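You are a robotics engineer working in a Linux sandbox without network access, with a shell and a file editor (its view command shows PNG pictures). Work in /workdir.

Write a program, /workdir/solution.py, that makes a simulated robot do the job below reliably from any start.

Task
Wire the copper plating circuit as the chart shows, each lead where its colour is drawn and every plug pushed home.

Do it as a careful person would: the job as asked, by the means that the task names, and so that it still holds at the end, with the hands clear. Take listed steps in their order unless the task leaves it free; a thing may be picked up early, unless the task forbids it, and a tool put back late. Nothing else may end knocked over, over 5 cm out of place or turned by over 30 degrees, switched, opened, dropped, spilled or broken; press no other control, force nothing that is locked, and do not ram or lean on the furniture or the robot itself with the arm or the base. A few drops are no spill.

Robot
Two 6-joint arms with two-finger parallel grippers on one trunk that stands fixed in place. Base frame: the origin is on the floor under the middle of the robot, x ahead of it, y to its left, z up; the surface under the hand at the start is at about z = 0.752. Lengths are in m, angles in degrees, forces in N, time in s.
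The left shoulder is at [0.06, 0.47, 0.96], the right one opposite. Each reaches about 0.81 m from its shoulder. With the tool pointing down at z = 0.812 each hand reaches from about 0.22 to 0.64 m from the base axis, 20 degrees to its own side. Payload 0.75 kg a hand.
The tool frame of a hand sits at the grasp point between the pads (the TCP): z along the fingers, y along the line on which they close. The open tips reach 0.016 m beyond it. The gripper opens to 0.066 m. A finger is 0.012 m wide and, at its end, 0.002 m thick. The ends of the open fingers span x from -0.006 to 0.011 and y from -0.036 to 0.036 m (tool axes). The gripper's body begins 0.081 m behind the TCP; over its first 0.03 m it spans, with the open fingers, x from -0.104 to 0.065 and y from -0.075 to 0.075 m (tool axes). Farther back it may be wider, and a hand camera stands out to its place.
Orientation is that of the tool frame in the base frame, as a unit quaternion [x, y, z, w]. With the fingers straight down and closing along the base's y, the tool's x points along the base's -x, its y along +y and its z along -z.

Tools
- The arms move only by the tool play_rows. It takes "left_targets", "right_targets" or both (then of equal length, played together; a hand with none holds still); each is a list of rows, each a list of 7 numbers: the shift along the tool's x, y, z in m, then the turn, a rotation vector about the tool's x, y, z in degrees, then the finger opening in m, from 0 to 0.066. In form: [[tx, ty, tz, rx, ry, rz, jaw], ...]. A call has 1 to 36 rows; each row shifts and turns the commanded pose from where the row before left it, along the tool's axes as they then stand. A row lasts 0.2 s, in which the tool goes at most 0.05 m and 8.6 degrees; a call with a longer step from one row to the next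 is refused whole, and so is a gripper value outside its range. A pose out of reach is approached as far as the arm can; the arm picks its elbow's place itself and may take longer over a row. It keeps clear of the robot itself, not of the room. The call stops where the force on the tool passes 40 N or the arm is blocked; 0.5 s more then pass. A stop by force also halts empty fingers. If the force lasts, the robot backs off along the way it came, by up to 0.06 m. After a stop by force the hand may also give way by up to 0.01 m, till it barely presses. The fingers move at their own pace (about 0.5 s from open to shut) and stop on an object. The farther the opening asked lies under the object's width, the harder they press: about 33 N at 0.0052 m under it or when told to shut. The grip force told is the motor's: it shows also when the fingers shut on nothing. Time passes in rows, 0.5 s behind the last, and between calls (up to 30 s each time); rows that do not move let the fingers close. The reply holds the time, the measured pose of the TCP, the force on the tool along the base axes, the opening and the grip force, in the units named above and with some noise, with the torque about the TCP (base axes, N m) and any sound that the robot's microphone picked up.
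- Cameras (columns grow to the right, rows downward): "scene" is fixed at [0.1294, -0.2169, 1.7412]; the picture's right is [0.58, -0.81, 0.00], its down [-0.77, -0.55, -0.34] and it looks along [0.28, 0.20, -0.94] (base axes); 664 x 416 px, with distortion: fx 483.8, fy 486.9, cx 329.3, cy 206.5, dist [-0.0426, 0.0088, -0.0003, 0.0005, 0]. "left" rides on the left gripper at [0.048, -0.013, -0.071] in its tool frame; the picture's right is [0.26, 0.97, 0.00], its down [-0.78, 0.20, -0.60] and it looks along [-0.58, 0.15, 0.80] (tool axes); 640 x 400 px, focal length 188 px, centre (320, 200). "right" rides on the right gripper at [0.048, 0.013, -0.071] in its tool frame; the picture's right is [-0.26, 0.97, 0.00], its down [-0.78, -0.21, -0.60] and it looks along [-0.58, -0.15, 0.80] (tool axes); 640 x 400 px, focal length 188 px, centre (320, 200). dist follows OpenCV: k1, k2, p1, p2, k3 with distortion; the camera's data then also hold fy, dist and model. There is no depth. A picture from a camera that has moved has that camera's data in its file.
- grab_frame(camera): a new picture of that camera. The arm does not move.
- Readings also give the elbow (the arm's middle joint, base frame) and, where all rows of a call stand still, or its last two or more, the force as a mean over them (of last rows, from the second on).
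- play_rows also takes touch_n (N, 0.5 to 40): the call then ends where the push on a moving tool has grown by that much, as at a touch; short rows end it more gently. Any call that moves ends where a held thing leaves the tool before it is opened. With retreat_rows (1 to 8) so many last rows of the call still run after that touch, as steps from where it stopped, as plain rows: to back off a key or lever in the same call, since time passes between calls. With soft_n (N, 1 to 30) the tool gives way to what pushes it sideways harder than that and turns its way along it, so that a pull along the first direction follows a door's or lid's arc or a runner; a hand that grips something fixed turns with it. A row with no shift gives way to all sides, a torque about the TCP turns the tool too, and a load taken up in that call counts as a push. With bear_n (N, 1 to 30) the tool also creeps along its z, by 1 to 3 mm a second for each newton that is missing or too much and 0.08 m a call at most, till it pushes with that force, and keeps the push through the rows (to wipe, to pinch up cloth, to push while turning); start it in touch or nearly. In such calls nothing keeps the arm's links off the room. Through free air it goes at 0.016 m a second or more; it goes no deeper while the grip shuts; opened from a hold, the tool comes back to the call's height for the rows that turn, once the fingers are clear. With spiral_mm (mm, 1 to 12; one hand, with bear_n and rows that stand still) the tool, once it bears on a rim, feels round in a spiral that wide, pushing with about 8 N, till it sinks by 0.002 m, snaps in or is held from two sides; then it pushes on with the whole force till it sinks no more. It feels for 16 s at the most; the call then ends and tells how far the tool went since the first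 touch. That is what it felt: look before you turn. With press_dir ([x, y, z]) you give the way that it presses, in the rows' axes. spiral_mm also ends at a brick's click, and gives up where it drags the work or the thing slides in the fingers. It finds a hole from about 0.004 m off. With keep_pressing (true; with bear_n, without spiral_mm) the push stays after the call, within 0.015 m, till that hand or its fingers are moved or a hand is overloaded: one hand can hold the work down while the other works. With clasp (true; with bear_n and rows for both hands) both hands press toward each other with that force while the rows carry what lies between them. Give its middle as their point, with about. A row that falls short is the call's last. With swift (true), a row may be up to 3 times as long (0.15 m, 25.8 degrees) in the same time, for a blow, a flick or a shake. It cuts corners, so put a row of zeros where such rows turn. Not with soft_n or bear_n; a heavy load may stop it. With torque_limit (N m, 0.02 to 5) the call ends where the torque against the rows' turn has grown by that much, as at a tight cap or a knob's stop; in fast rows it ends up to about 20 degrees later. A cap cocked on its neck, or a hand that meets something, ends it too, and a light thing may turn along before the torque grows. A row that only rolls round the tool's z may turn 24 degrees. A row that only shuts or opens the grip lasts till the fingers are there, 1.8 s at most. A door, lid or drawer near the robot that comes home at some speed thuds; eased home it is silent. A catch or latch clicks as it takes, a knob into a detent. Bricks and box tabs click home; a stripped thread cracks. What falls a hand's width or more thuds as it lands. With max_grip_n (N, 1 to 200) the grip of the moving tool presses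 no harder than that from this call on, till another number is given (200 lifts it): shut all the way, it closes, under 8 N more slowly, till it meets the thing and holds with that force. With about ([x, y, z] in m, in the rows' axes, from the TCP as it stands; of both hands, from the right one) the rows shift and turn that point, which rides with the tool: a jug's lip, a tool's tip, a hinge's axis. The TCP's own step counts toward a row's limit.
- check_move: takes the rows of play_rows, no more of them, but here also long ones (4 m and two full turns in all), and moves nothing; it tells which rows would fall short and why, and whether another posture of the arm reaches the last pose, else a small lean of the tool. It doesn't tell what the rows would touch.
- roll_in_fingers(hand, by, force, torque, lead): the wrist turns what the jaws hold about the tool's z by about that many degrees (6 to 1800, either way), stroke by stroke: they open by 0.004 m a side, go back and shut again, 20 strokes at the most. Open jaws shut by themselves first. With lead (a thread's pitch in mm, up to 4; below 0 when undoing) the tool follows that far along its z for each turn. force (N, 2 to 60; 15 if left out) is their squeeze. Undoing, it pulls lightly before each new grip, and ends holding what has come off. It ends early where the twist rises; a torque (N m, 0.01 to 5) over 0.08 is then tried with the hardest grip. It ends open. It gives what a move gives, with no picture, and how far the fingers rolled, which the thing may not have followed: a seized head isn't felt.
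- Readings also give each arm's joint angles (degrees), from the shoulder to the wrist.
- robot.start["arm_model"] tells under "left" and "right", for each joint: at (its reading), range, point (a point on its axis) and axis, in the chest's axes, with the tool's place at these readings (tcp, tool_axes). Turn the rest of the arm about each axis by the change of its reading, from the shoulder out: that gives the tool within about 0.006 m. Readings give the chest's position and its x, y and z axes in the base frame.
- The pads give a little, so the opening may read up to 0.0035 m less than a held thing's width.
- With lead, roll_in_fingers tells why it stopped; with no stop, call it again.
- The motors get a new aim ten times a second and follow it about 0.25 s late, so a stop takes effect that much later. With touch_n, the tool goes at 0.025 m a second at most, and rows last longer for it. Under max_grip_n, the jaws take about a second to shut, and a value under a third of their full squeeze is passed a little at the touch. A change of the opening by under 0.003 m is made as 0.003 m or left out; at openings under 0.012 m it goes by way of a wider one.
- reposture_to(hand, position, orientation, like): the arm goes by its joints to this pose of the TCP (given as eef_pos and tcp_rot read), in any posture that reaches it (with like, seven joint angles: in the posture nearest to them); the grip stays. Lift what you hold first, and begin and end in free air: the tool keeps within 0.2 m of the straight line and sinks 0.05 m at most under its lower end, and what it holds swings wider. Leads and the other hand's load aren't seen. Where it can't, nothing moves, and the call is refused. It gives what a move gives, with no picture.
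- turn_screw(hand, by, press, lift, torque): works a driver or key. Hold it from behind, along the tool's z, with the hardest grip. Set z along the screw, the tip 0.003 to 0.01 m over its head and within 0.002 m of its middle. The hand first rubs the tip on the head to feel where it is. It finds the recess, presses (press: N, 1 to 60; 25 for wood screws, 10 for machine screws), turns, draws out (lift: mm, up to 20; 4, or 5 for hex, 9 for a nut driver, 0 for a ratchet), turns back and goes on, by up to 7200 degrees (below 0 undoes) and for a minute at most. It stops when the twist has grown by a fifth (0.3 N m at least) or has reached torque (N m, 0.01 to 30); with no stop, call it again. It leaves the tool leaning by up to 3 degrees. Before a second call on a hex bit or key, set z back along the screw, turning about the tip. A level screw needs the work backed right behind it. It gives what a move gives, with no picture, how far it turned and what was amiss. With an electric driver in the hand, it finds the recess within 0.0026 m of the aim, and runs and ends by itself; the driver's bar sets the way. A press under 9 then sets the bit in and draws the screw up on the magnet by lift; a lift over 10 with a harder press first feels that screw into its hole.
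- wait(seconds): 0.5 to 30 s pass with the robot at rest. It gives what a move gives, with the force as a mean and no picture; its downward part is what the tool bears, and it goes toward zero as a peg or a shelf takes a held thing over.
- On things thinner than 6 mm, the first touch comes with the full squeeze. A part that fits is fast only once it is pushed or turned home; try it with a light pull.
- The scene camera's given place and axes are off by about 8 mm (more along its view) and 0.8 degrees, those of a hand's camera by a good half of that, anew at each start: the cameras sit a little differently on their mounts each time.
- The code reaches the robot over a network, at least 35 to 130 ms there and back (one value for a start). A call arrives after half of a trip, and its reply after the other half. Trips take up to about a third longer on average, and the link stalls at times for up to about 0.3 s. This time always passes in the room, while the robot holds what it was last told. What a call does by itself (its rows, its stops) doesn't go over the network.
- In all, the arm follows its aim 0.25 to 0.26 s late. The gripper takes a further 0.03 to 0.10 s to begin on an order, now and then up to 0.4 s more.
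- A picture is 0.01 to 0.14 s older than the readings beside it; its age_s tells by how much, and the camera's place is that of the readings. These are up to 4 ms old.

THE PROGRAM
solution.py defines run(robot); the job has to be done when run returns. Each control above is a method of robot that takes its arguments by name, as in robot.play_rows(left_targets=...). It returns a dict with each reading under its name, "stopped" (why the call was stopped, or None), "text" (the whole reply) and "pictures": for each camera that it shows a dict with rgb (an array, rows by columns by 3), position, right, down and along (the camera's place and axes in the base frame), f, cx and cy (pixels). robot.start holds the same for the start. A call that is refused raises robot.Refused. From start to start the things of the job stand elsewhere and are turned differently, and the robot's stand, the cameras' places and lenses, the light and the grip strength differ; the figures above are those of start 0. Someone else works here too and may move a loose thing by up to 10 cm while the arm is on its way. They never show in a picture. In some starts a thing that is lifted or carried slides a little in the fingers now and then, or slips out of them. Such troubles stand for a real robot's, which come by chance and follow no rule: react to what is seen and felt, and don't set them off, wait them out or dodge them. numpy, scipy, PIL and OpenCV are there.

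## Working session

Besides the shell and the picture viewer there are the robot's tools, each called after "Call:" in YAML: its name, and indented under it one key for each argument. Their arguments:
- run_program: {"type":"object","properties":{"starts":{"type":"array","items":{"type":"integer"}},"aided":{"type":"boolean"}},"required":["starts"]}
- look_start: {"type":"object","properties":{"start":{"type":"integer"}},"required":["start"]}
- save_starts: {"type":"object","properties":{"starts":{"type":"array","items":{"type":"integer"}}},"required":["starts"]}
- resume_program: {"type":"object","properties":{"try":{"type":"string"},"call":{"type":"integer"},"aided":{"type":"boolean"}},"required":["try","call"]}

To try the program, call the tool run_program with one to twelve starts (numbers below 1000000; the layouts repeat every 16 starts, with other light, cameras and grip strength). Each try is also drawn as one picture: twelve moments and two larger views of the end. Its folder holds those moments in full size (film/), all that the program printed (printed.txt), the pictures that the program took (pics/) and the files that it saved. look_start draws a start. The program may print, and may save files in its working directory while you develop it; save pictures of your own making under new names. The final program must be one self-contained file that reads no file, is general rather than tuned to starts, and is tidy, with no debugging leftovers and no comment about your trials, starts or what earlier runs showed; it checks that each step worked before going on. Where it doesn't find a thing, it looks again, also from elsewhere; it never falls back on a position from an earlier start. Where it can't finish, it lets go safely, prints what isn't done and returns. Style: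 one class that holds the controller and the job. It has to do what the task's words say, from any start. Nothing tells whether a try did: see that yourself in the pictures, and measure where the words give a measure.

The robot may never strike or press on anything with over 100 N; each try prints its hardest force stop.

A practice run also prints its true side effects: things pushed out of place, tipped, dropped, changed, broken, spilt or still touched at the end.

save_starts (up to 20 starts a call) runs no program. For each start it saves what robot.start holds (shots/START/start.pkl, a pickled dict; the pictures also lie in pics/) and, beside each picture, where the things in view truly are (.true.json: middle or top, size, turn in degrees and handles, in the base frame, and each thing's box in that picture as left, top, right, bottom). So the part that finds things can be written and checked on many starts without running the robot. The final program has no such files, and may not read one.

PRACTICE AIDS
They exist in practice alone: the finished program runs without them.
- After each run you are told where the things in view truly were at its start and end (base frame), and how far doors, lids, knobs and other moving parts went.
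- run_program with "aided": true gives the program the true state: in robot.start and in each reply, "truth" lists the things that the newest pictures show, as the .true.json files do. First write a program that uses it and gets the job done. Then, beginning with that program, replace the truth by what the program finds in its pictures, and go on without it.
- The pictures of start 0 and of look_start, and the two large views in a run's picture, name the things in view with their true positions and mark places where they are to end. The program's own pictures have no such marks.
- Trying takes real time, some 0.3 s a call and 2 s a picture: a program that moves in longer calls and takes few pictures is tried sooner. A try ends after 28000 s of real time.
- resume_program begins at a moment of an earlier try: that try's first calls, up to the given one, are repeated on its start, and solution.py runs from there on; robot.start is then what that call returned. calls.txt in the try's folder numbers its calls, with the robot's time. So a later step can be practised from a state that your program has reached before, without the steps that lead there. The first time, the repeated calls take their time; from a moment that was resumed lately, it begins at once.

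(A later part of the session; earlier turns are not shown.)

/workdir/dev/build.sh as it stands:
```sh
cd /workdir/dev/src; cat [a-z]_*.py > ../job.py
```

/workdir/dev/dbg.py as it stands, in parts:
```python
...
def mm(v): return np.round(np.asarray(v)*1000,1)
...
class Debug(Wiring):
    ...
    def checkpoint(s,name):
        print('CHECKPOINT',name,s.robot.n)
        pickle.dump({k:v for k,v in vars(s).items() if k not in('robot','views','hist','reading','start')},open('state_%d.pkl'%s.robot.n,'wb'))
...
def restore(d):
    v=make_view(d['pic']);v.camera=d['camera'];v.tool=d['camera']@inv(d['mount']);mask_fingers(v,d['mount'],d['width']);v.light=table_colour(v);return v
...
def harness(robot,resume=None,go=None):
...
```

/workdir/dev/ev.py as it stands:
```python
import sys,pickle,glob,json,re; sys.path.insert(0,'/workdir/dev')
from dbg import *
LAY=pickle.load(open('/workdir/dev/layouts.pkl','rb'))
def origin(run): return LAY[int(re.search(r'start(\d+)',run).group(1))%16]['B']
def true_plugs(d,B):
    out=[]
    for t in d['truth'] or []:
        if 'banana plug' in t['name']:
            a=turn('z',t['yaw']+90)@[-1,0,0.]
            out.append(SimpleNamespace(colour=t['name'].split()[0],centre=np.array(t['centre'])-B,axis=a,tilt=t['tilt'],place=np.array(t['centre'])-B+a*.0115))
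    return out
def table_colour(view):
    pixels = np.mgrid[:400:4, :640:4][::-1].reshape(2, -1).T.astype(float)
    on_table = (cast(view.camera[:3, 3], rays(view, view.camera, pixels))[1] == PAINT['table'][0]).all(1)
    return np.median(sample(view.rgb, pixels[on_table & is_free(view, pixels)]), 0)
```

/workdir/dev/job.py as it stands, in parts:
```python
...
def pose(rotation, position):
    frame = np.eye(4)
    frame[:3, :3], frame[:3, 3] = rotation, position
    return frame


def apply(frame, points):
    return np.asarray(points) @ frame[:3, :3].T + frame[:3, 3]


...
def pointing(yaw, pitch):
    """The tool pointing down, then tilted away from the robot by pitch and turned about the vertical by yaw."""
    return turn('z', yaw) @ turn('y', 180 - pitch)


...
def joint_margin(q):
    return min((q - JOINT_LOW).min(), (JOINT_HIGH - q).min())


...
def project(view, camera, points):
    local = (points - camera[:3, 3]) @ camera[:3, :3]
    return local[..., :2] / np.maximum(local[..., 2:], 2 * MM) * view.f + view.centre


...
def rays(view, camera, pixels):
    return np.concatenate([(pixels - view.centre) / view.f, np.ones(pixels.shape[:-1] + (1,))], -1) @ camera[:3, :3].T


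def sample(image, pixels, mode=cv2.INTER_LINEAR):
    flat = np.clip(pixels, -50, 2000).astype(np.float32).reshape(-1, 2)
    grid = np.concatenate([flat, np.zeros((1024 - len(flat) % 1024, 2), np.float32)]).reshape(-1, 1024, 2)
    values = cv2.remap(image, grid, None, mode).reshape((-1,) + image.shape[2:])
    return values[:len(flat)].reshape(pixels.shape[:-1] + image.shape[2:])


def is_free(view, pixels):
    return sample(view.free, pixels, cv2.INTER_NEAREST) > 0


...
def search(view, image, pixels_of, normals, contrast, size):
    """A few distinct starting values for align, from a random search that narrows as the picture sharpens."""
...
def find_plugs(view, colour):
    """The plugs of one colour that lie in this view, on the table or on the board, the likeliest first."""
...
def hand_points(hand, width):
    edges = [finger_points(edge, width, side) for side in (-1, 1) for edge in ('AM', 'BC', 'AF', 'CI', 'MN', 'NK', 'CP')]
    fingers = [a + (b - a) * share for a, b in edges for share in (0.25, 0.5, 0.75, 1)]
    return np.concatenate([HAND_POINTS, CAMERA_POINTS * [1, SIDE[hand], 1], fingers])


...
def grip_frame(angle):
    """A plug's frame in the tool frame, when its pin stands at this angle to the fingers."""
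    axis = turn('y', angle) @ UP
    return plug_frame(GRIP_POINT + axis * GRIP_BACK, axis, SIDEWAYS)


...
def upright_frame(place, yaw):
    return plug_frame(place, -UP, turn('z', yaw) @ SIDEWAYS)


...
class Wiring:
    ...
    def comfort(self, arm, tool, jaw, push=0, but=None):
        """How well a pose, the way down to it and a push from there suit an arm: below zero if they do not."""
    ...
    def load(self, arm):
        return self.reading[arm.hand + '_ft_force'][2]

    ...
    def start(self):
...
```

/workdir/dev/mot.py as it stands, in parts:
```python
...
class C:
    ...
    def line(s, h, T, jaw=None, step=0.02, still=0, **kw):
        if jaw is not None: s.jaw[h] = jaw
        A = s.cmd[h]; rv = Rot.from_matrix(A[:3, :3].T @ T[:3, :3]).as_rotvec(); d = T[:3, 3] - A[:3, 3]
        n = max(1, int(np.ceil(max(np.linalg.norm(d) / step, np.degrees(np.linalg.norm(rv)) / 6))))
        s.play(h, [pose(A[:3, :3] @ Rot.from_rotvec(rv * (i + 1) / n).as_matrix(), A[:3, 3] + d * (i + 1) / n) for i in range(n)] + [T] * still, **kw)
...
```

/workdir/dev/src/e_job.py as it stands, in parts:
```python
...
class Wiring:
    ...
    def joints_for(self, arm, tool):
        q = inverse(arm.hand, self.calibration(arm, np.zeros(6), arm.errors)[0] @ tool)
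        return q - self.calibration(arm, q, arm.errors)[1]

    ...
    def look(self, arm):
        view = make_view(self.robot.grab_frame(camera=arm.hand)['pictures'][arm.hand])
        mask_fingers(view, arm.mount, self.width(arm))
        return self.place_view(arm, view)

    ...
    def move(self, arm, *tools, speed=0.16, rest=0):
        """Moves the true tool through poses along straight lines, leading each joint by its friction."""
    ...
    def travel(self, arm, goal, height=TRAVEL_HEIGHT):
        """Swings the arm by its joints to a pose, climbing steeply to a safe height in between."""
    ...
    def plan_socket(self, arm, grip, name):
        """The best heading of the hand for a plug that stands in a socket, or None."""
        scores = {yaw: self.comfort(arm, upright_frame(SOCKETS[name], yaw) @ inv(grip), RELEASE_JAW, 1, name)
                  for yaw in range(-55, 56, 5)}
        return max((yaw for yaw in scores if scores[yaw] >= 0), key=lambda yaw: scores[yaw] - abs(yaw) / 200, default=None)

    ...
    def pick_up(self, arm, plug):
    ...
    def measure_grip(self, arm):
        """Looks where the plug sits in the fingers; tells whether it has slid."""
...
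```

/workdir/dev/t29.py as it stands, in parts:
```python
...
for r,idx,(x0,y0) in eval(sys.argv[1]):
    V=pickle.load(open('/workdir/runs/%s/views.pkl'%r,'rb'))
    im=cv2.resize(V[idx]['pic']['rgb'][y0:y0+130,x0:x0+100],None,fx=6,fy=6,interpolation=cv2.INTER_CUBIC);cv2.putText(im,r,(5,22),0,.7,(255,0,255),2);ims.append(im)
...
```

View /workdir/view/a.png

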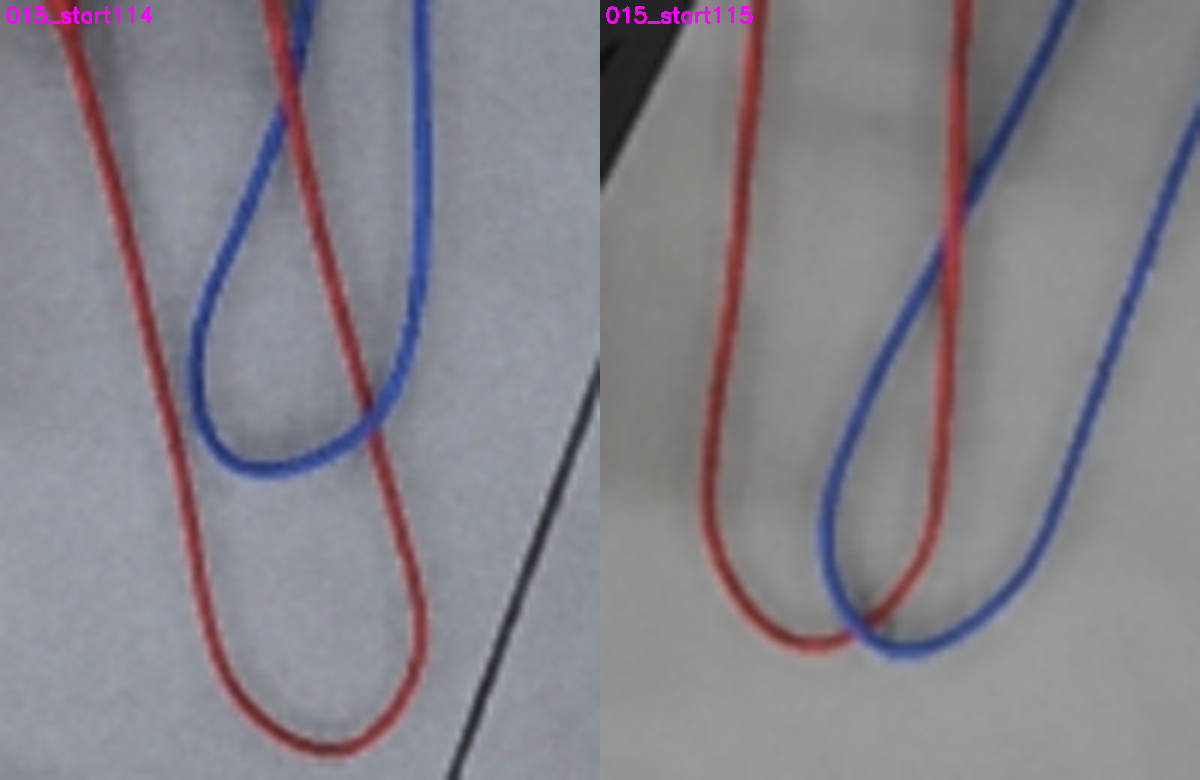

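```bash
cd /workdir; awk '/CHECKPOINT blue 68/,/CHECKPOINT blue 101/' runs/015_start114/log.txt | cut -c1-230; awk '/CHECKPOINT yellow 194/,/peck/' runs/015_start114/log.txt | cut -c1-230 | head -40
```

```text
CHECKPOINT blue 68
#69 left 18 t 92.7 at [-18.1 260.  168.6] lag [ 0.2 -0.2 -0.1 -0.3 -0.   0.6] F [-7.0, 3.0, -0.5] w 0.0659 0.0   
#70 look 18 left True q 0.61 n 146 s 0.3 [-0.1  0.1  0.7] [-0.1  0.  -0. ]
       truth  ; tool pitch 20.2 
  * seen blue [-30.  291.5   6.3] yaw -48.8 pitch 0.1 q 0.66 sh 1.00 like 1.00
  * seen blue [ 45.8 213.2   6.4] yaw -142.9 pitch -0.1 q 0.56 sh 0.77 like 0.54
#71 left 29 t 99.5 at [ 30.5 201.6  84.8] lag [ 0.2 -0.3 -0.6 -0.5  0.2  0.3] F [0.7, -0.2, 1.5] w 0.034 0.1   
#72 look 19 left True q 0.49 n 255 s 2.0 [ 0.2  0.6 -1.5] [-0.2  0.   0.3]
       truth blu [ 33.5 205.    7. ] yaw 217 tilt 90 ; tool pitch 0.4 
  * hover 89 blue [ 45.3 212.5   6.5] yaw -143.4 pitch -0.2 q 0.44 sh 1.00 like 0.76 blue [-30.4 293.    6.4] yaw -48.5 pitch 0.1 q 0.64 sh 1.00 like 0.80 blue [ 45.4 212.5   6.5] yaw -143.3 pitch -0.1 q 0.44 sh 1.00 like 0.76
#73 left 4 t 101.4 at [ 28.9 201.   39.6] lag [ 0.2 -0.3 -0.6 -0.5  0.3  0.2] F [2.5, -0.9, 2.0] w 0.034 0.0   
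#74 look 20 left True q 0.33 n 94 s 0.6 [ 0.1  1.1 -0.1] [-0.1  0.  -0. ]
       truth blu [ 33.5 205.    7. ] yaw 217 tilt 90 ; tool pitch 0.7 
  * hover 89 blue [ 44.6 211.8   7.2] yaw -143.0 pitch -0.3 q 0.42 sh 1.00 like 0.78 blue [-32.1 293.1   6.6] yaw -48.7 pitch 0.2 q 0.53 sh 1.00 like 0.79 blue [ 42.3 209.9   7. ] yaw -143.5 pitch -0.1 q 0.52 sh 1.00 like 0.77
#75 left 3 t 102.9 at [ 25.8 199.4  22.5] lag [ 0.2 -0.4 -0.6 -0.5  0.3  0.2] F [1.0, -0.1, 2.6] w 0.0339 0.1   
#76 left 2 t 103.9 at [ 23.9 200.3  15.2] lag [ 0.2 -0.3 -0.5 -0.4  0.8  0.2] F [-4.3, 2.5, 3.8] w 0.0337 0.0   
#77 left 4 t 105.5 at [ 24.4 199.2  15. ] lag [ 0.  -0.3 -0.5 -0.2  0.5 -0. ] F [-2.7, 1.6, 5.0] w 0.0122 25.9 {'max_grip_n': 200}  
  * expected blue [20.5  0.   8.5] ang 89.2 lean -0.0 q 0.00
#78 left 4 t 106.9 at [ 26.4 198.2  79.2] lag [ 0.   1.7  0.5 -0.2 -0.1  0.1] F [-0.6, 0.2, -3.5] w 0.0122 25.7   
#79 look 21 left True q 0.35 n 207 s 0.9 [-0.2  0.4 -0.9] [-0.1  0.2  0.1]
       truth blu [ 35.5 205.   72. ] yaw -19 tilt 89 ; tool pitch 0.7 held centre [ 33.7 203.6  72. ]
  * held blue [21.   0.2  7.1] ang 90.0 lean 0.1 q 0.36  0.36 0.43
#81 left 37 t 116.7 at [ 34.6 301.6  60.1] lag [-0.2 -0.2 -0.5 -0.6  0.4  0.6] F [3.4, -1.0, 1.6] w 0.0123 26.2   
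#82 left 5 t 118.3 at [ 34.4 304.1  13.9] lag [-0.1 -0.6 -0.8 -0.7  1.3  0.8] F [-5.4, 2.0, 11.8] w 0.0122 26.6   
#83 left 4 t 119.7 at [ 34.5 304.3  13.8] lag [-0.1 -0.6 -0.7 -0.9  1.2  0.9] F [-6.2, 2.7, 14.0] w 0.0127 4.2 {'max_grip_n': 3}  
#84 left 8 t 121.8 at [ 42.5 305.6  11.5] lag [-0.2  0.4 -1.1 -0.2  0.8 -0.4] F [-8.5, 1.3, 3.8] w 0.0132 1.8   
#85 left 4 t 123.2 at [ 42.5 305.4  11.4] lag [-0.1  0.4 -1.1 -0.6  0.8  0.1] F [-8.0, -0.3, 2.0] w 0.0122 25.4 {'max_grip_n': 200}  
#86 left 4 t 124.6 at [ 41.6 308.7  71.9] lag [ 0.1  2.7 -1.8 -0.6  0.7  0.2] F [10.2, -2.2, -3.8] w 0.0122 26.2   
#87 look 22 left False None
       truth blu [ 43.5 256.    7. ] yaw -34 tilt 90 | blu [ 32.5 299.   73. ] yaw -54 tilt 111 ; tool pitch 37.5 held centre [ 29.2 298.4  64.1]
  * held blue [22.4  0.1 11.9] ang 72.0 lean 0.3 q 0.59 SLID 0.36 0.59
#88 left 7 t 127.5 at [ 40.8 306.   62.2] lag [ 0.2  2.4 -1.5 -0.7  1.2  0.5] F [8.6, -2.5, -2.4] w 0.0122 26.3   
#89 left 6 t 129.3 at [ 39.  303.1  13.2] lag [ 0.  -0.5 -1.5 -0.2  1.6  0.3] F [-2.0, 3.3, 14.6] w 0.0122 25.9   
#90 left 4 t 130.7 at [ 38.9 303.3  13.2] lag [ 0.1 -0.5 -1.5 -0.3  1.7  0.3] F [-6.8, 4.8, 15.3] w 0.0127 3.9 {'max_grip_n': 3}  
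#91 left 5 t 132.2 at [ 41.7 304.3  11.3] lag [-0.4  0.  -0.5 -0.3  0.2 -0.1] F [-8.9, 0.5, 2.8] w 0.013 5.0   
#92 left 4 t 133.6 at [ 41.5 304.3  11.3] lag [-0.4  0.2 -0.8 -0.2  0.6 -0.1] F [-8.2, 1.6, 2.0] w 0.0122 25.7 {'max_grip_n': 200}  
#93 left 4 t 135.0 at [ 41.5 309.4  70.1] lag [-0.1  2.6 -1.2 -0.6  0.1  0.4] F [8.4, -1.1, -2.3] w 0.0122 25.7   
#94 look 23 left False None
       truth blu [ 43.5 256.    7. ] yaw -34 tilt 90 | blu [ 32.5 300.   71. ] yaw -53 tilt 112 ; tool pitch 37.7 held centre [ 28.8 298.7  62.3]
  * held blue [22.2  0.1 12. ] ang 73.3 lean -0.0 q 0.57 SLID 0.35 0.57
blue lead: no grip on the plug suits its socket
#95 left 3 t 136.9 at [ 44.2 309.4 100. ] lag [-0.   3.  -1.1 -0.3  0.7  0.1] F [-1.9, 0.4, -2.7] w 0.0122 26.3   
#96 left 8 t 139.3 at [ 40.8 304.8  64.5] lag [ 0.2  2.4 -1.3 -0.7  0.9  0.5] F [8.4, -1.8, -1.4] w 0.0122 25.6   
#97 left 6 t 141.1 at [ 38.2 303.4  13.4] lag [ 0.1 -0.5 -1.  -0.6  1.   0.7] F [3.1, 1.2, 10.3] w 0.0122 25.9   
#98 left 2 t 142.0 at [ 39.1 302.2  16. ] lag [ 0.   0.5 -0.5 -0.2  0.7  0.2] F [-5.9, 0.7, 0.5] w 0.0122 27.0   
#99 left 4 t 143.6 at [ 39.2 301.5  16.3] lag [ 0.1  0.5 -0.5 -0.6  0.7  0.6] F [-5.4, 1.6, 0.6] w 0.0281 0.2 {'max_grip_n': 200}  
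#100 left 4 t 145.1 at [ 48.8 308.4  57.3] lag [-0.2  2.7 -0.8 -0.4  0.7  0.2] F [-0.9, 0.0, -3.6] w 0.0281 0.1   
#101 left 3 t 146.2 at [ 51.1 307.8  99.8] lag [-0.1  2.3 -0.3 -0.5  0.2  0.2] F [-1.9, 0.4, -3.9] w 0.0281 0.1   
CHECKPOINT blue 101
CHECKPOINT yellow 194
#195 left 24 t 303.0 at [-99.8 362.2 284.7] lag [ 0.5  1.5 -1.  -0.5 -0.   0.9] F [4.8, -2.4, 2.1] w 0.034 0.2   
#196 right 11 t 305.8 at [ -22.4 -257.1  168.8] lag [-0.4 -1.   1.6  0.5 -1.  -0.6] F [-6.9, -3.1, -0.7] w 0.0659 0.0   
#197 look 57 right True q 0.49 n 209 s 0.1 [-0.3 -0.4  0.5] [-0. -0.  0.]
       truth  ; tool pitch 20.1 
  * seen yellow [   2.6 -257.4    6.3] yaw 22.4 pitch -0.1 q 0.74 sh 1.00 like 0.97
  * seen yellow [ -13.8 -215.9    6.3] yaw 21.8 pitch 0.1 q 0.76 sh 1.00 like 0.98
#198 right 7 t 308.2 at [   6.4 -205.3   84.4] lag [-0.2 -0.3 -0.   0.6  0.   0.3] F [-10.2, -6.1, 0.4] w 0.034 0.1   
#199 look 58 right True q 0.40 n 165 s 1.0 [-1.5 -1.1  0.5] [ 0.  -0.1 -0. ]
       truth yel [  -2.5 -211.     7. ] yaw 22 tilt 90 | yel [  13.5 -252.     7. ] yaw 22 tilt 90 ; tool pitch 21.6 
  * hover 69 yellow [ -13.4 -216.6    6.1] yaw 21.7 pitch 0.0 q 0.76 sh 1.00 like 1.00 yellow [ -13.4 -216.7    6.3] yaw 21.9 pitch -0.2 q 0.76 sh 1.00 like 1.00
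#200 right 4 t 310.0 at [   8.1 -207.    40.5] lag [ 0.1 -0.1 -1.4  0.7  0.9  0.1] F [0.9, 1.6, 1.8] w 0.034 0.2   
#201 look 59 right True q 0.51 n 82 s 0.5 [-0.8 -0.8  0.8] [ 0.  -0.  -0.1]
       truth yel [  -2.5 -211.     7. ] yaw 22 tilt 90 | yel [  13.5 -252.     7. ] yaw 22 tilt 90 ; tool pitch 21.1 
  * hover 69 yellow [ -14.  -216.1    6. ] yaw 22.1 pitch -0.4 q 0.75 sh 1.00 like 1.00 yellow [ -14.1 -216.1    6.2] yaw 22.1 pitch -0.3 q 0.75 sh 1.00 like 1.00
#202 right 3 t 311.5 at [   6.1 -208.7   20.7] lag [-0.  -0.6 -0.4  0.6  0.4 -0.2] F [1.6, 1.1, 0.4] w 0.034 0.0   
#203 right 2 t 312.4 at [   7.9 -207.4   15.3] lag [-0.1 -0.4  0.1  0.6  0.3 -0.1] F [-4.0, -2.3, 0.5] w 0.034 0.2   
#204 right 4 t 314.0 at [   8.2 -207.    15. ] lag [-0.1 -0.4  0.1  0.6  0.2 -0.2] F [-4.1, -3.0, 2.1] w 0.0123 26.0 {'max_grip_n': 200}  
  * expected yellow [18.9  0.  16.8] ang 69.1 lean -0.0 q 0.00
#205 right 4 t 315.4 at [   6.2 -207.    72.1] lag [-0.   2.6 -0.2  0.5  0.2 -0.2] F [-0.2, -0.8, -3.3] w 0.0123 25.6   
#206 look 60 right True q 0.35 n 164 s 0.4 [-0.9 -0.5 -0.3] [-0.  0. -0.]
       truth yel [  -4.5 -211.    65. ] yaw 21 tilt 92 | yel [  13.5 -252.     7. ] yaw 22 tilt 90 ; tool pitch 21.3 held centre [  -5.6 -212.6   63.5]
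  * held yellow [19.1  0.4 15.5] ang 71.1 lean 1.2 q 0.62  0.62 0.63
#207 right 11 t 319.3 at [ -20.4 -220.4   66.1] lag [ 0.   2.  -0.2  0.5  0.1 -0.6] F [7.6, 2.6, -2.9] w 0.0122 26.4   
#208 right 6 t 321.1 at [ -22.6 -222.3   14.9] lag [-0.1 -0.7  0.2  0.7  0.8 -0. ] F [-6.7, -4.1, 4.9] w 0.0122 26.1   
#209 right 4 t 322.4 at [ -22.  -221.8   14.8] lag [-0.1 -0.7  0.3  0.9  0.5 -0.2] F [-4.4, -2.8, 5.7] w 0.013 4.4 {'max_grip_n': 3}  
#210 right 5 t 324.0 at [ -18.9 -220.4   14.3] lag [ 0.3 -0.7  0.5  0.5 -0.1  0.3] F [-9.4, -3.7, 4.6] w 0.013 4.2   
#211 right 4 t 325.4 at [ -18.8 -220.3   14.3] lag [ 0.3 -0.6  0.2  0.5  0.2  0.2] F [-9.2, -2.5, 2.5] w 0.0122 25.7 {'max_grip_n': 200}  
#212 right 4 t 326.7 at [ -17.6 -224.1   71.4] lag [-0.   2.2 -0.4  0.8 -0.2 -0.3] F [8.1, 3.7, -3.0] w 0.0122 26.1   
#213 look 61 right True q 0.38 n 148 s 0.3 [0.1 0.5 0.5] [-0.1 -0.   0.1]
       truth yel [ -28.5 -217.    68. ] yaw -31 tilt 103 | yel [  10.5 -253.     7. ] yaw 10 tilt 90 ; tool pitch 37.4 held centre [ -29.6 -217.2   63. ]
  * held yellow [18.7  0.1 16.9] ang 65.9 lean 0.5 q 0.65 SLID 0.54 0.65
#215 right 41 t 337.0 at [  42.4 -118.2  142.5] lag [-0.2 -0.5 -0.3 -0.1  0.4  0.4] F [0.7, 1.3, 1.9] w 0.0122 26.3   
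#216 look 62 right True q 0.38 n 341 s 2.2 [-2.4  1.3 -1.8] [ 0.2  0.2 -1. ]
       truth yel [  47.5 -112.   129. ] yaw 54 tilt 8 ; tool pitch 65.6 held centre [  47.4 -114.9  130. ]
  * held yellow [18.9 -0.1 16.8] ang 68.2 lean 0.0 q 0.53  0.53 0.53
#217 right 4 t 339.4 at [  41.1 -118.   123.4] lag [ 0.3 -0.6 -0.3  0.3 -0.2  0.5] F [0.9, 0.2, 2.4] w 0.0122 26.2   
#218 look 63 right True q 0.32 n 321 s 0.6 [-0.2  1.  -0.2] [-0.1  0.  -0.2]
       truth red [ 46.5 -52.   70. ] yaw -25 tilt 0 | yel [  46.5 -110.   111. ] yaw 53 tilt 5 ; tool pitch 68.2 held centre [  46.  -111.7  112.1]
  * held yellow [19.4  0.1 15.7] ang 70.9 lean 0.0 q 0.52  0.52 0.52
```

```bash
cd /workdir; cat dev/t27.py; python3 -c "
import pickle,numpy as np
L=pickle.load(open('dev/layouts.pkl','rb'))
for k in L: print(k,np.round(L[k]['B'],3))
"; cat shots/0/pics/*scene*.true.json | python3 -c "
import json,sys
d=json.load(sys.stdin)
d=d if isinstance(d,list) else d.get('things',d)
for t in d: print(t['name'],t.get('centre'),t.get('size'))
"
```

```text
from ev import *
class R: start=pickle.load(open('/workdir/shots/0/start.pkl','rb'))
c=Wiring(R)
for B in sorted({(round(l['B'][0],2),round(l['B'][1],2)) for l in LAY.values()}):
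    print(B)
    for arm in c.arms:
        arm.board=pose(np.eye(3),[B[0]-.002,B[1],.74])
        print('  ',arm.hand[0],' '.join('%s:%s'%(n[:3]+n[-1],''.join('#' if c.plan_socket(arm,grip_frame(a),n) is not None else '.' for a in(40,47,52,56,60,65))) for n in SOCKETS))
0 [ 0.419 -0.05   0.74 ]
1 [ 0.468 -0.101  0.74 ]
2 [ 0.468 -0.001  0.74 ]
3 [ 0.419 -0.05   0.74 ]
4 [ 0.418 -0.05   0.74 ]
5 [ 0.419 -0.     0.74 ]
6 [ 0.469 -0.1    0.74 ]
7 [ 0.419 -0.099  0.74 ]
8 [0.468 0.    0.74 ]
9 [0.468 0.053 0.74 ]
10 [ 0.417 -0.1    0.74 ]
11 [ 0.419 -0.05   0.74 ]
12 [ 0.419 -0.152  0.74 ]
13 [ 0.418 -0.151  0.74 ]
14 [ 0.419 -0.15   0.74 ]
15 [ 0.419 -0.05   0.74 ]
red test lead [0.518, 0.173, 0.742] None
red banana plug [0.385, 0.221, 0.747] [0.013, 0.013, 0.057]
red banana plug [0.371, 0.179, 0.747] [0.013, 0.013, 0.057]
yellow test lead [0.406, -0.293, 0.743] None
yellow banana plug [0.265, -0.257, 0.747] [0.013, 0.013, 0.057]
yellow banana plug [0.261, -0.3, 0.747] [0.013, 0.013, 0.057]
blue test lead [0.387, 0.25, 0.742] None
blue banana plug [0.298, 0.222, 0.747] [0.013, 0.013, 0.057]
blue banana plug [0.272, 0.187, 0.747] [0.013, 0.013, 0.057]
black test lead [0.563, -0.408, 0.742] None
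black banana plug [0.427, -0.37, 0.747] [0.013, 0.013, 0.057]
black banana plug [0.415, -0.412, 0.747] [0.013, 0.013, 0.057]
wiring chart [0.696, -0.11, 0.873] [0.42, 0.193, 0.265]
```

```bash
cd /workdir/dev; cat > t30.py <<'E'
from ev import *
import itertools
class R: start=pickle.load(open('/workdir/shots/0/start.pkl','rb'))
c=Wiring(R)
N=list(SOCKETS);A=list(range(40,73,2));Y=list(range(-70,71,5))
BS=sorted({(round(l['B'][0],2),round(l['B'][1],2)) for l in LAY.values()})
T={}
for B in BS:
  for arm in c.arms:
    arm.board=pose(np.eye(3),[B[0]-.002,B[1],.74]);pts=hand_points(arm.hand,RELEASE_JAW)
    for n in N:
        ok=np.zeros((len(A),len(Y)),bool);blk=np.zeros((len(A),len(Y),8),bool)
        for i,a in enumerate(A):
            for j,y in enumerate(Y):
                tool=upright_frame(SOCKETS[n],y)@inv(grip_frame(a))
                ok[i,j]=c.comfort(arm,tool,RELEASE_JAW,1,n)>=0
                if ok[i,j]:
                    P=apply(tool,pts)
                    for k,m in enumerate(N):
                        if m!=n:
                            b=SOCKETS[m]+np.array([(-7,-7,0),(7,7,48)])*MM;g=np.maximum(b[0]-P,P-b[1]);blk[i,j,k]=(norm(np.maximum(g,0),axis=1)).min()<4*MM
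        T[B,arm.hand,n]=ok,blk
pickle.dump((N,A,Y,BS,T),open('t30.pkl','wb'))
E
time python3 t30.py
cat > t31.py <<'E'
import pickle,numpy as np,itertools
N,A,Y,BS,T=pickle.load(open('/workdir/dev/t30.pkl','rb'))
def most(B,h,n,st):
    ok,blk=T[B,h,n];f=(ok&~blk[:,:,[N.index(s) for s in st]].any(2)).sum(1)>=1
    f=f[A.index(52):]
    return 50+2*(len(f) if f.all() else f.argmin())
CH=dict(red=('ammeter +','supply +'),blue=('load out','anode'),yellow=('ammeter -','load in'),black=('supply -','cathode'))
H=dict(red='left',blue='left',yellow='right',black='right')
for B in BS: print(B,' | '.join(' '.join('%s:%d'%(n[:3]+n[-1],most(B,h,n,[])) for n in N) for h in('left','right')))
res=[]
for order in itertools.permutations(CH):
    for fl in itertools.product((1,-1),repeat=4):
        seq=[(H[c],n) for c,f in zip(order,fl) for n in CH[c][::f]]
        M=np.array([[most(B,h,n,[m for _,m in seq[:i]]) for i,(h,n) in enumerate(seq)] for B in BS])
        res.append((np.maximum(66-M,0).__pow__(2).sum(),seq,M))
res.sort(key=lambda r:r[0])
cur=[r for r in res if [n for _,n in r[1]]==[n for c in CH for n in CH[c]]]
for r in res[:3]+cur: print(r[0],[n for _,n in r[1]]);print(r[2])
for r in res[:60]: print(r[0],[n for _,n in r[1]])
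E
python3 t31.py
```

```text
(np.float64(0.42), np.float64(-0.15)) sup-:72 sup+:62 amm+:50 amm-:50 cate:72 anoe:72 loat:50 loan:50 | sup-:72 sup+:72 amm+:72 amm-:72 cate:70 anoe:72 loat:60 loan:70
(np.float64(0.42), np.float64(-0.1)) sup-:72 sup+:72 amm+:50 amm-:50 cate:70 anoe:72 loat:60 loan:50 | sup-:72 sup+:72 amm+:72 amm-:72 cate:72 anoe:70 loat:60 loan:70
(np.float64(0.42), np.float64(-0.05)) sup-:72 sup+:72 amm+:62 amm-:50 cate:70 anoe:70 loat:60 loan:68 | sup-:72 sup+:72 amm+:72 amm-:72 cate:72 anoe:70 loat:60 loan:70
(np.float64(0.42), np.float64(-0.0)) sup-:72 sup+:72 amm+:62 amm-:62 cate:72 anoe:70 loat:60 loan:66 | sup-:62 sup+:72 amm+:72 amm-:72 cate:72 anoe:72 loat:60 loan:66
(np.float64(0.47), np.float64(-0.1)) sup-:72 sup+:72 amm+:50 amm-:50 cate:72 anoe:72 loat:58 loan:50 | sup-:72 sup+:72 amm+:72 amm-:72 cate:72 anoe:72 loat:68 loan:72
(np.float64(0.47), np.float64(-0.0)) sup-:72 sup+:72 amm+:62 amm-:50 cate:72 anoe:72 loat:68 loan:72 | sup-:50 sup+:72 amm+:72 amm-:72 cate:72 anoe:72 loat:68 loan:70
(np.float64(0.47), np.float64(0.05)) sup-:72 sup+:72 amm+:62 amm-:72 cate:72 anoe:72 loat:68 loan:70 | sup-:50 sup+:68 amm+:72 amm-:72 cate:72 anoe:72 loat:68 loan:68
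1852 ['ammeter +', 'supply +', 'ammeter -', 'load in', 'load out', 'anode', 'supply -', 'cathode']
[[50 62 72 70 50 72 68 70]
 [50 72 72 70 60 72 62 70]
 [62 72 72 70 60 70 62 70]
 [62 72 72 66 60 70 62 70]
 [50 72 72 72 58 72 62 72]
 [62 72 72 70 68 72 50 72]
 [62 72 72 68 68 72 50 70]]
1852 ['ammeter +', 'supply +', 'ammeter -', 'load in', 'load out', 'anode', 'cathode', 'supply -']
[[50 62 72 70 50 72 70 68]
 [50 72 72 70 60 72 70 62]
 [62 72 72 70 60 70 70 62]
 [62 72 72 66 60 70 70 62]
 [50 72 72 72 58 72 72 62]
 [62 72 72 70 68 72 72 50]
 [62 72 72 68 68 72 70 50]]
1852 ['ammeter +', 'supply +', 'load in', 'ammeter -', 'load out', 'anode', 'supply -', 'cathode']
[[50 62 70 72 50 72 68 70]
 [50 72 70 72 60 72 62 70]
 [62 72 70 72 60 70 62 70]
 [62 72 66 72 60 70 62 70]
 [50 72 72 72 58 72 62 72]
 [62 72 70 72 68 72 50 72]
 [62 72 68 72 68 72 50 70]]
1996 ['ammeter +', 'supply +', 'load out', 'anode', 'ammeter -', 'load in', 'supply -', 'cathode']
[[50 62 50 72 72 60 68 70]
 [50 72 60 72 72 60 62 70]
 [62 72 60 70 72 60 62 70]
 [62 72 60 70 72 60 62 70]
 [50 72 58 72 72 68 62 72]
 [62 72 68 72 72 68 50 72]
 [62 72 68 72 72 68 50 70]]
1852 ['ammeter +', 'supply +', 'ammeter -', 'load in', 'load out', 'anode', 'supply -', 'cathode']
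1852 ['ammeter +', 'supply +', 'ammeter -', 'load in', 'load out', 'anode', 'cathode', 'supply -']
1852 ['ammeter +', 'supply +', 'load in', 'ammeter -', 'load out', 'anode', 'supply -', 'cathode']
1852 ['ammeter +', 'supply +', 'load in', 'ammeter -', 'load out', 'anode', 'cathode', 'supply -']
1852 ['supply +', 'ammeter +', 'ammeter -', 'load in', 'load out', 'anode', 'supply -', 'cathode']
1852 ['supply +', 'ammeter +', 'ammeter -', 'load in', 'load out', 'anode', 'cathode', 'supply -']
1852 ['supply +', 'ammeter +', 'load in', 'ammeter -', 'load out', 'anode', 'supply -', 'cathode']
1852 ['supply +', 'ammeter +', 'load in', 'ammeter -', 'load out', 'anode', 'cathode', 'supply -']
1852 ['ammeter +', 'supply +', 'ammeter -', 'load in', 'supply -', 'cathode', 'load out', 'anode']
1852 ['ammeter +', 'supply +', 'ammeter -', 'load in', 'cathode', 'supply -', 'load out', 'anode']
1852 ['ammeter +', 'supply +', 'load in', 'ammeter -', 'supply -', 'cathode', 'load out', 'anode']
1852 ['ammeter +', 'supply +', 'load in', 'ammeter -', 'cathode', 'supply -', 'load out', 'anode']
1852 ['supply +', 'ammeter +', 'ammeter -', 'load in', 'supply -', 'cathode', 'load out', 'anode']
1852 ['supply +', 'ammeter +', 'ammeter -', 'load in', 'cathode', 'supply -', 'load out', 'anode']
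1852 ['supply +', 'ammeter +', 'load in', 'ammeter -', 'supply -', 'cathode', 'load out', 'anode']
1852 ['supply +', 'ammeter +', 'load in', 'ammeter -', 'cathode', 'supply -', 'load out', 'anode']
1852 ['ammeter +', 'supply +', 'supply -', 'cathode', 'ammeter -', 'load in', 'load out', 'anode']
1852 ['ammeter +', 'supply +', 'supply -', 'cathode', 'load in', 'ammeter -', 'load out', 'anode']
1852 ['ammeter +', 'supply +', 'cathode', 'supply -', 'ammeter -', 'load in', 'load out', 'anode']
1852 ['ammeter +', 'supply +', 'cathode', 'supply -', 'load in', 'ammeter -', 'load out', 'anode']
1852 ['supply +', 'ammeter +', 'supply -', 'cathode', 'ammeter -', 'load in', 'load out', 'anode']
1852 ['supply +', 'ammeter +', 'supply -', 'cathode', 'load in', 'ammeter -', 'load out', 'anode']
1852 ['supply +', 'ammeter +', 'cathode', 'supply -', 'ammeter -', 'load in', 'load out', 'anode']
1852 ['supply +', 'ammeter +', 'cathode', 'supply -', 'load in', 'ammeter -', 'load out', 'anode']
1852 ['ammeter -', 'load in', 'ammeter +', 'supply +', 'load out', 'anode', 'supply -', 'cathode']
1852 ['ammeter -', 'load in', 'ammeter +', 'supply +', 'load out', 'anode', 'cathode', 'supply -']
1852 ['ammeter -', 'load in', 'supply +', 'ammeter +', 'load out', 'anode', 'supply -', 'cathode']
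1852 ['ammeter -', 'load in', 'supply +', 'ammeter +', 'load out', 'anode', 'cathode', 'supply -']
1852 ['load in', 'ammeter -', 'ammeter +', 'supply +', 'load out', 'anode', 'supply -', 'cathode']
1852 ['load in', 'ammeter -', 'ammeter +', 'supply +', 'load out', 'anode', 'cathode', 'supply -']
1852 ['load in', 'ammeter -', 'supply +', 'ammeter +', 'load out', 'anode', 'supply -', 'cathode']
1852 ['load in', 'ammeter -', 'supply +', 'ammeter +', 'load out', 'anode', 'cathode', 'supply -']
1852 ['ammeter -', 'load in', 'ammeter +', 'supply +', 'supply -', 'cathode', 'load out', 'anode']
1852 ['ammeter -', 'load in', 'ammeter +', 'supply +', 'cathode', 'supply -', 'load out', 'anode']
1852 ['ammeter -', 'load in', 'supply +', 'ammeter +', 'supply -', 'cathode', 'load out', 'anode']
1852 ['ammeter -', 'load in', 'supply +', 'ammeter +', 'cathode', 'supply -', 'load out', 'anode']
1852 ['load in', 'ammeter -', 'ammeter +', 'supply +', 'supply -', 'cathode', 'load out', 'anode']
1852 ['load in', 'ammeter -', 'ammeter +', 'supply +', 'cathode', 'supply -', 'load out', 'anode']
1852 ['load in', 'ammeter -', 'supply +', 'ammeter +', 'supply -', 'cathode', 'load out', 'anode']
1852 ['load in', 'ammeter -', 'supply +', 'ammeter +', 'cathode', 'supply -', 'load out', 'anode']
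1852 ['ammeter -', 'load in', 'load out', 'anode', 'ammeter +', 'supply +', 'supply -', 'cathode']
1852 ['ammeter -', 'load in', 'load out', 'anode', 'ammeter +', 'supply +', 'cathode', 'supply -']
1852 ['ammeter -', 'load in', 'load out', 'anode', 'supply +', 'ammeter +', 'supply -', 'cathode']
1852 ['ammeter -', 'load in', 'load out', 'anode', 'supply +', 'ammeter +', 'cathode', 'supply -']
1852 ['load in', 'ammeter -', 'load out', 'anode', 'ammeter +', 'supply +', 'supply -', 'cathode']
1852 ['load in', 'ammeter -', 'load out', 'anode', 'ammeter +', 'supply +', 'cathode', 'supply -']
1852 ['load in', 'ammeter -', 'load out', 'anode', 'supply +', 'ammeter +', 'supply -', 'cathode']
1852 ['load in', 'ammeter -', 'load out', 'anode', 'supply +', 'ammeter +', 'cathode', 'supply -']
1868 ['ammeter -', 'load in', 'load out', 'anode', 'supply -', 'cathode', 'ammeter +', 'supply +']
1868 ['ammeter -', 'load in', 'load out', 'anode', 'supply -', 'cathode', 'supply +', 'ammeter +']
1868 ['ammeter -', 'load in', 'load out', 'anode', 'cathode', 'supply -', 'ammeter +', 'supply +']
1868 ['ammeter -', 'load in', 'load out', 'anode', 'cathode', 'supply -', 'supply +', 'ammeter +']
1868 ['load in', 'ammeter -', 'load out', 'anode', 'supply -', 'cathode', 'ammeter +', 'supply +']
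1868 ['load in', 'ammeter -', 'load out', 'anode', 'supply -', 'cathode', 'supply +', 'ammeter +']
1868 ['load in', 'ammeter -', 'load out', 'anode', 'cathode', 'supply -', 'ammeter +', 'supply +']
1868 ['load in', 'ammeter -', 'load out', 'anode', 'cathode', 'supply -', 'supply +', 'ammeter +']
1868 ['ammeter -', 'load in', 'supply -', 'cathode', 'ammeter +', 'supply +', 'load out', 'anode']
1868 ['ammeter -', 'load in', 'supply -', 'cathode', 'supply +', 'ammeter +', 'load out', 'anode']
1868 ['ammeter -', 'load in', 'cathode', 'supply -', 'ammeter +', 'supply +', 'load out', 'anode']
1868 ['ammeter -', 'load in', 'cathode', 'supply -', 'supply +', 'ammeter +', 'load out', 'anode']
real	0m35.214s
user	0m35.279s
sys	0m0.068s
```

```bash
cd /workdir; cat > dev/t32.py <<'E'
from ev import *
V=pickle.load(open('/workdir/runs/015_start101/views.pkl','rb'))
v=restore(V[1])
def ground(v,px,z=0):
    d=rays(v,v.camera,np.array(px,float));return v.camera[:3,3]+d*((z-v.camera[2,3])/d[:,2:])
print(mm(ground(v,[(352,1),(450,27),(463,317),(280,278),(268,100)])))
import os
for r in('015_start101','015_start112','015_start114','015_start115'):
    V=pickle.load(open('/workdir/runs/%s/views.pkl'%r,'rb'));ims=[]
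    for i in (1,0):
        v=restore(V[i]);y0=.62 if i else 0
        g=np.mgrid[.35:-.33:-.001,y0:y0-.62:-.001].transpose(1,2,0);P=np.dstack([g,np.zeros(g.shape[:2])])
        px=project(v,v.camera,P);im=(sample(v.rgb,px)*is_free(v,px)[...,None]).astype(np.uint8).copy()
        for x in np.arange(-.3,.35,.1): cv2.putText(im,'%.1f'%x,(2,int((.35-x)*1000)),0,.4,(255,0,255));cv2.line(im,(0,int((.35-x)*1000)),(30,int((.35-x)*1000)),(255,0,255))
        for y in np.arange(y0-.6,y0,.1)+.08*(y0>0): cv2.putText(im,'%.1f'%y,(int((y0-y)*1000),670),0,.4,(255,0,255))
        ims.append(im)
    cv2.imwrite('/workdir/view/top_%s.png'%r,np.hstack(ims)[:,:,::-1])
E
cd dev; python3 t32.py
```

```text
[[-197.5  265.2    0. ]
 [-207.9  381.9    0. ]
 [ 193.7  608.8    0. ]
 [ 166.1  255.3    0. ]
 [ -79.9  195.3    0. ]]
```

View /workdir/view/top_015_start115.png

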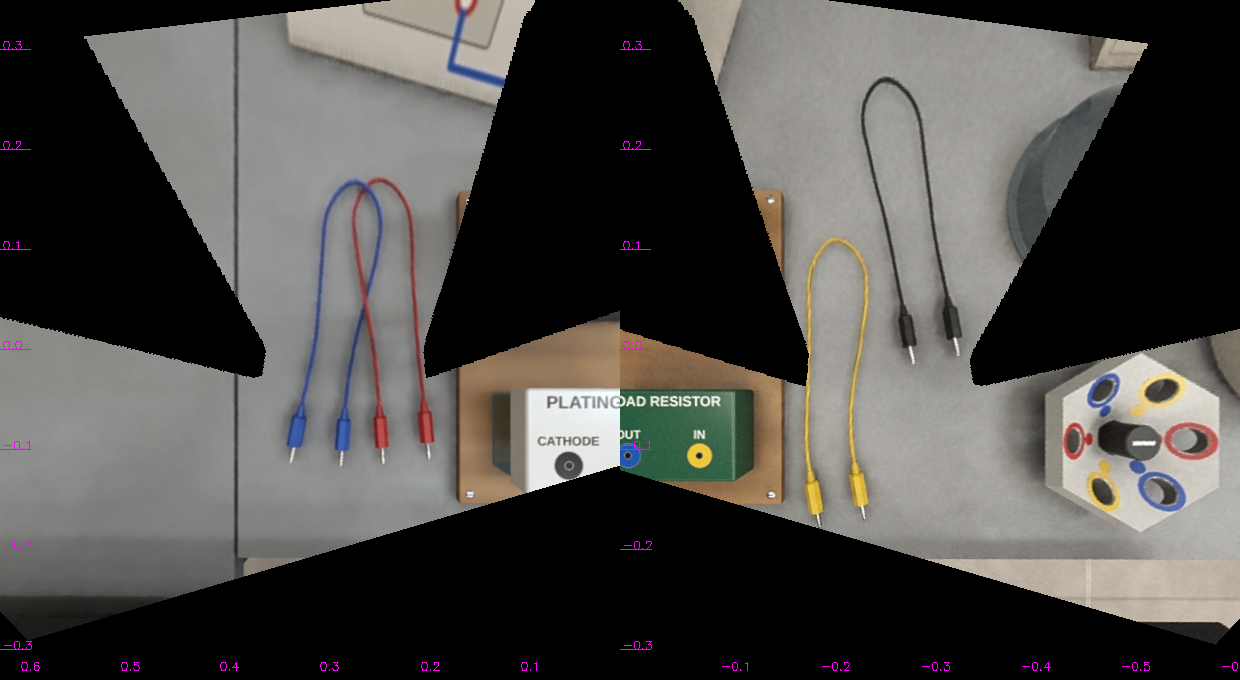

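```bash
cd /workdir; sed -i 's/for yaw in range(-55, 56, 5)}/for yaw in range(-70, 71, 5)}/' dev/src/e_job.py; sh dev/build.sh
cat > solution.py <<'E'
import sys,os,re
sys.path.insert(0, '/workdir/dev')
from dbg import *
def go(c):
    n=int(re.search(r'start(\d+)',os.getcwd()).group(1))
    c.start();L,R=c.arms
    c.travel(R,pose(pointing(75,40),[-.05,-.15,.25]))
    c.take_turn=lambda arm:None
    plugs=sorted(find_plugs(L.survey,'red'),key=lambda p:p.place[1])
    plug=plugs[-1] if n<128 else plugs[0]
    c.last_seen['red']=plug
    c.pick_up(L,plug);c.checkpoint('picked');c.look(R)
    def to(x,y,z,pitch,**k):
        t=pose(pointing(-15,pitch),[x,y,z]);print('margin',joint_margin(c.joints_for(L,t)));c.move(L,t,rest=1,**k);c.look(R)
    to(.0,.28,.2,20);to(.04,.28,.3,50);to(.05,.28,.4,70);to(.03,.28,.52,85)
    to(-.13,.24,.52,70,speed=.08);c.robot.wait(seconds=1);c.look(R)
    to(-.13,.24,.45,70,speed=.08);to(-.11,.24,.40,70,speed=.08);to(-.05,.24,.34,70,speed=.08);to(.03,.22,.26,60);to(.04,.05,.18,55)
    c.measure_grip(L)
def run(robot):
    harness(robot,go=go)
E
```

```text
(no output)
```

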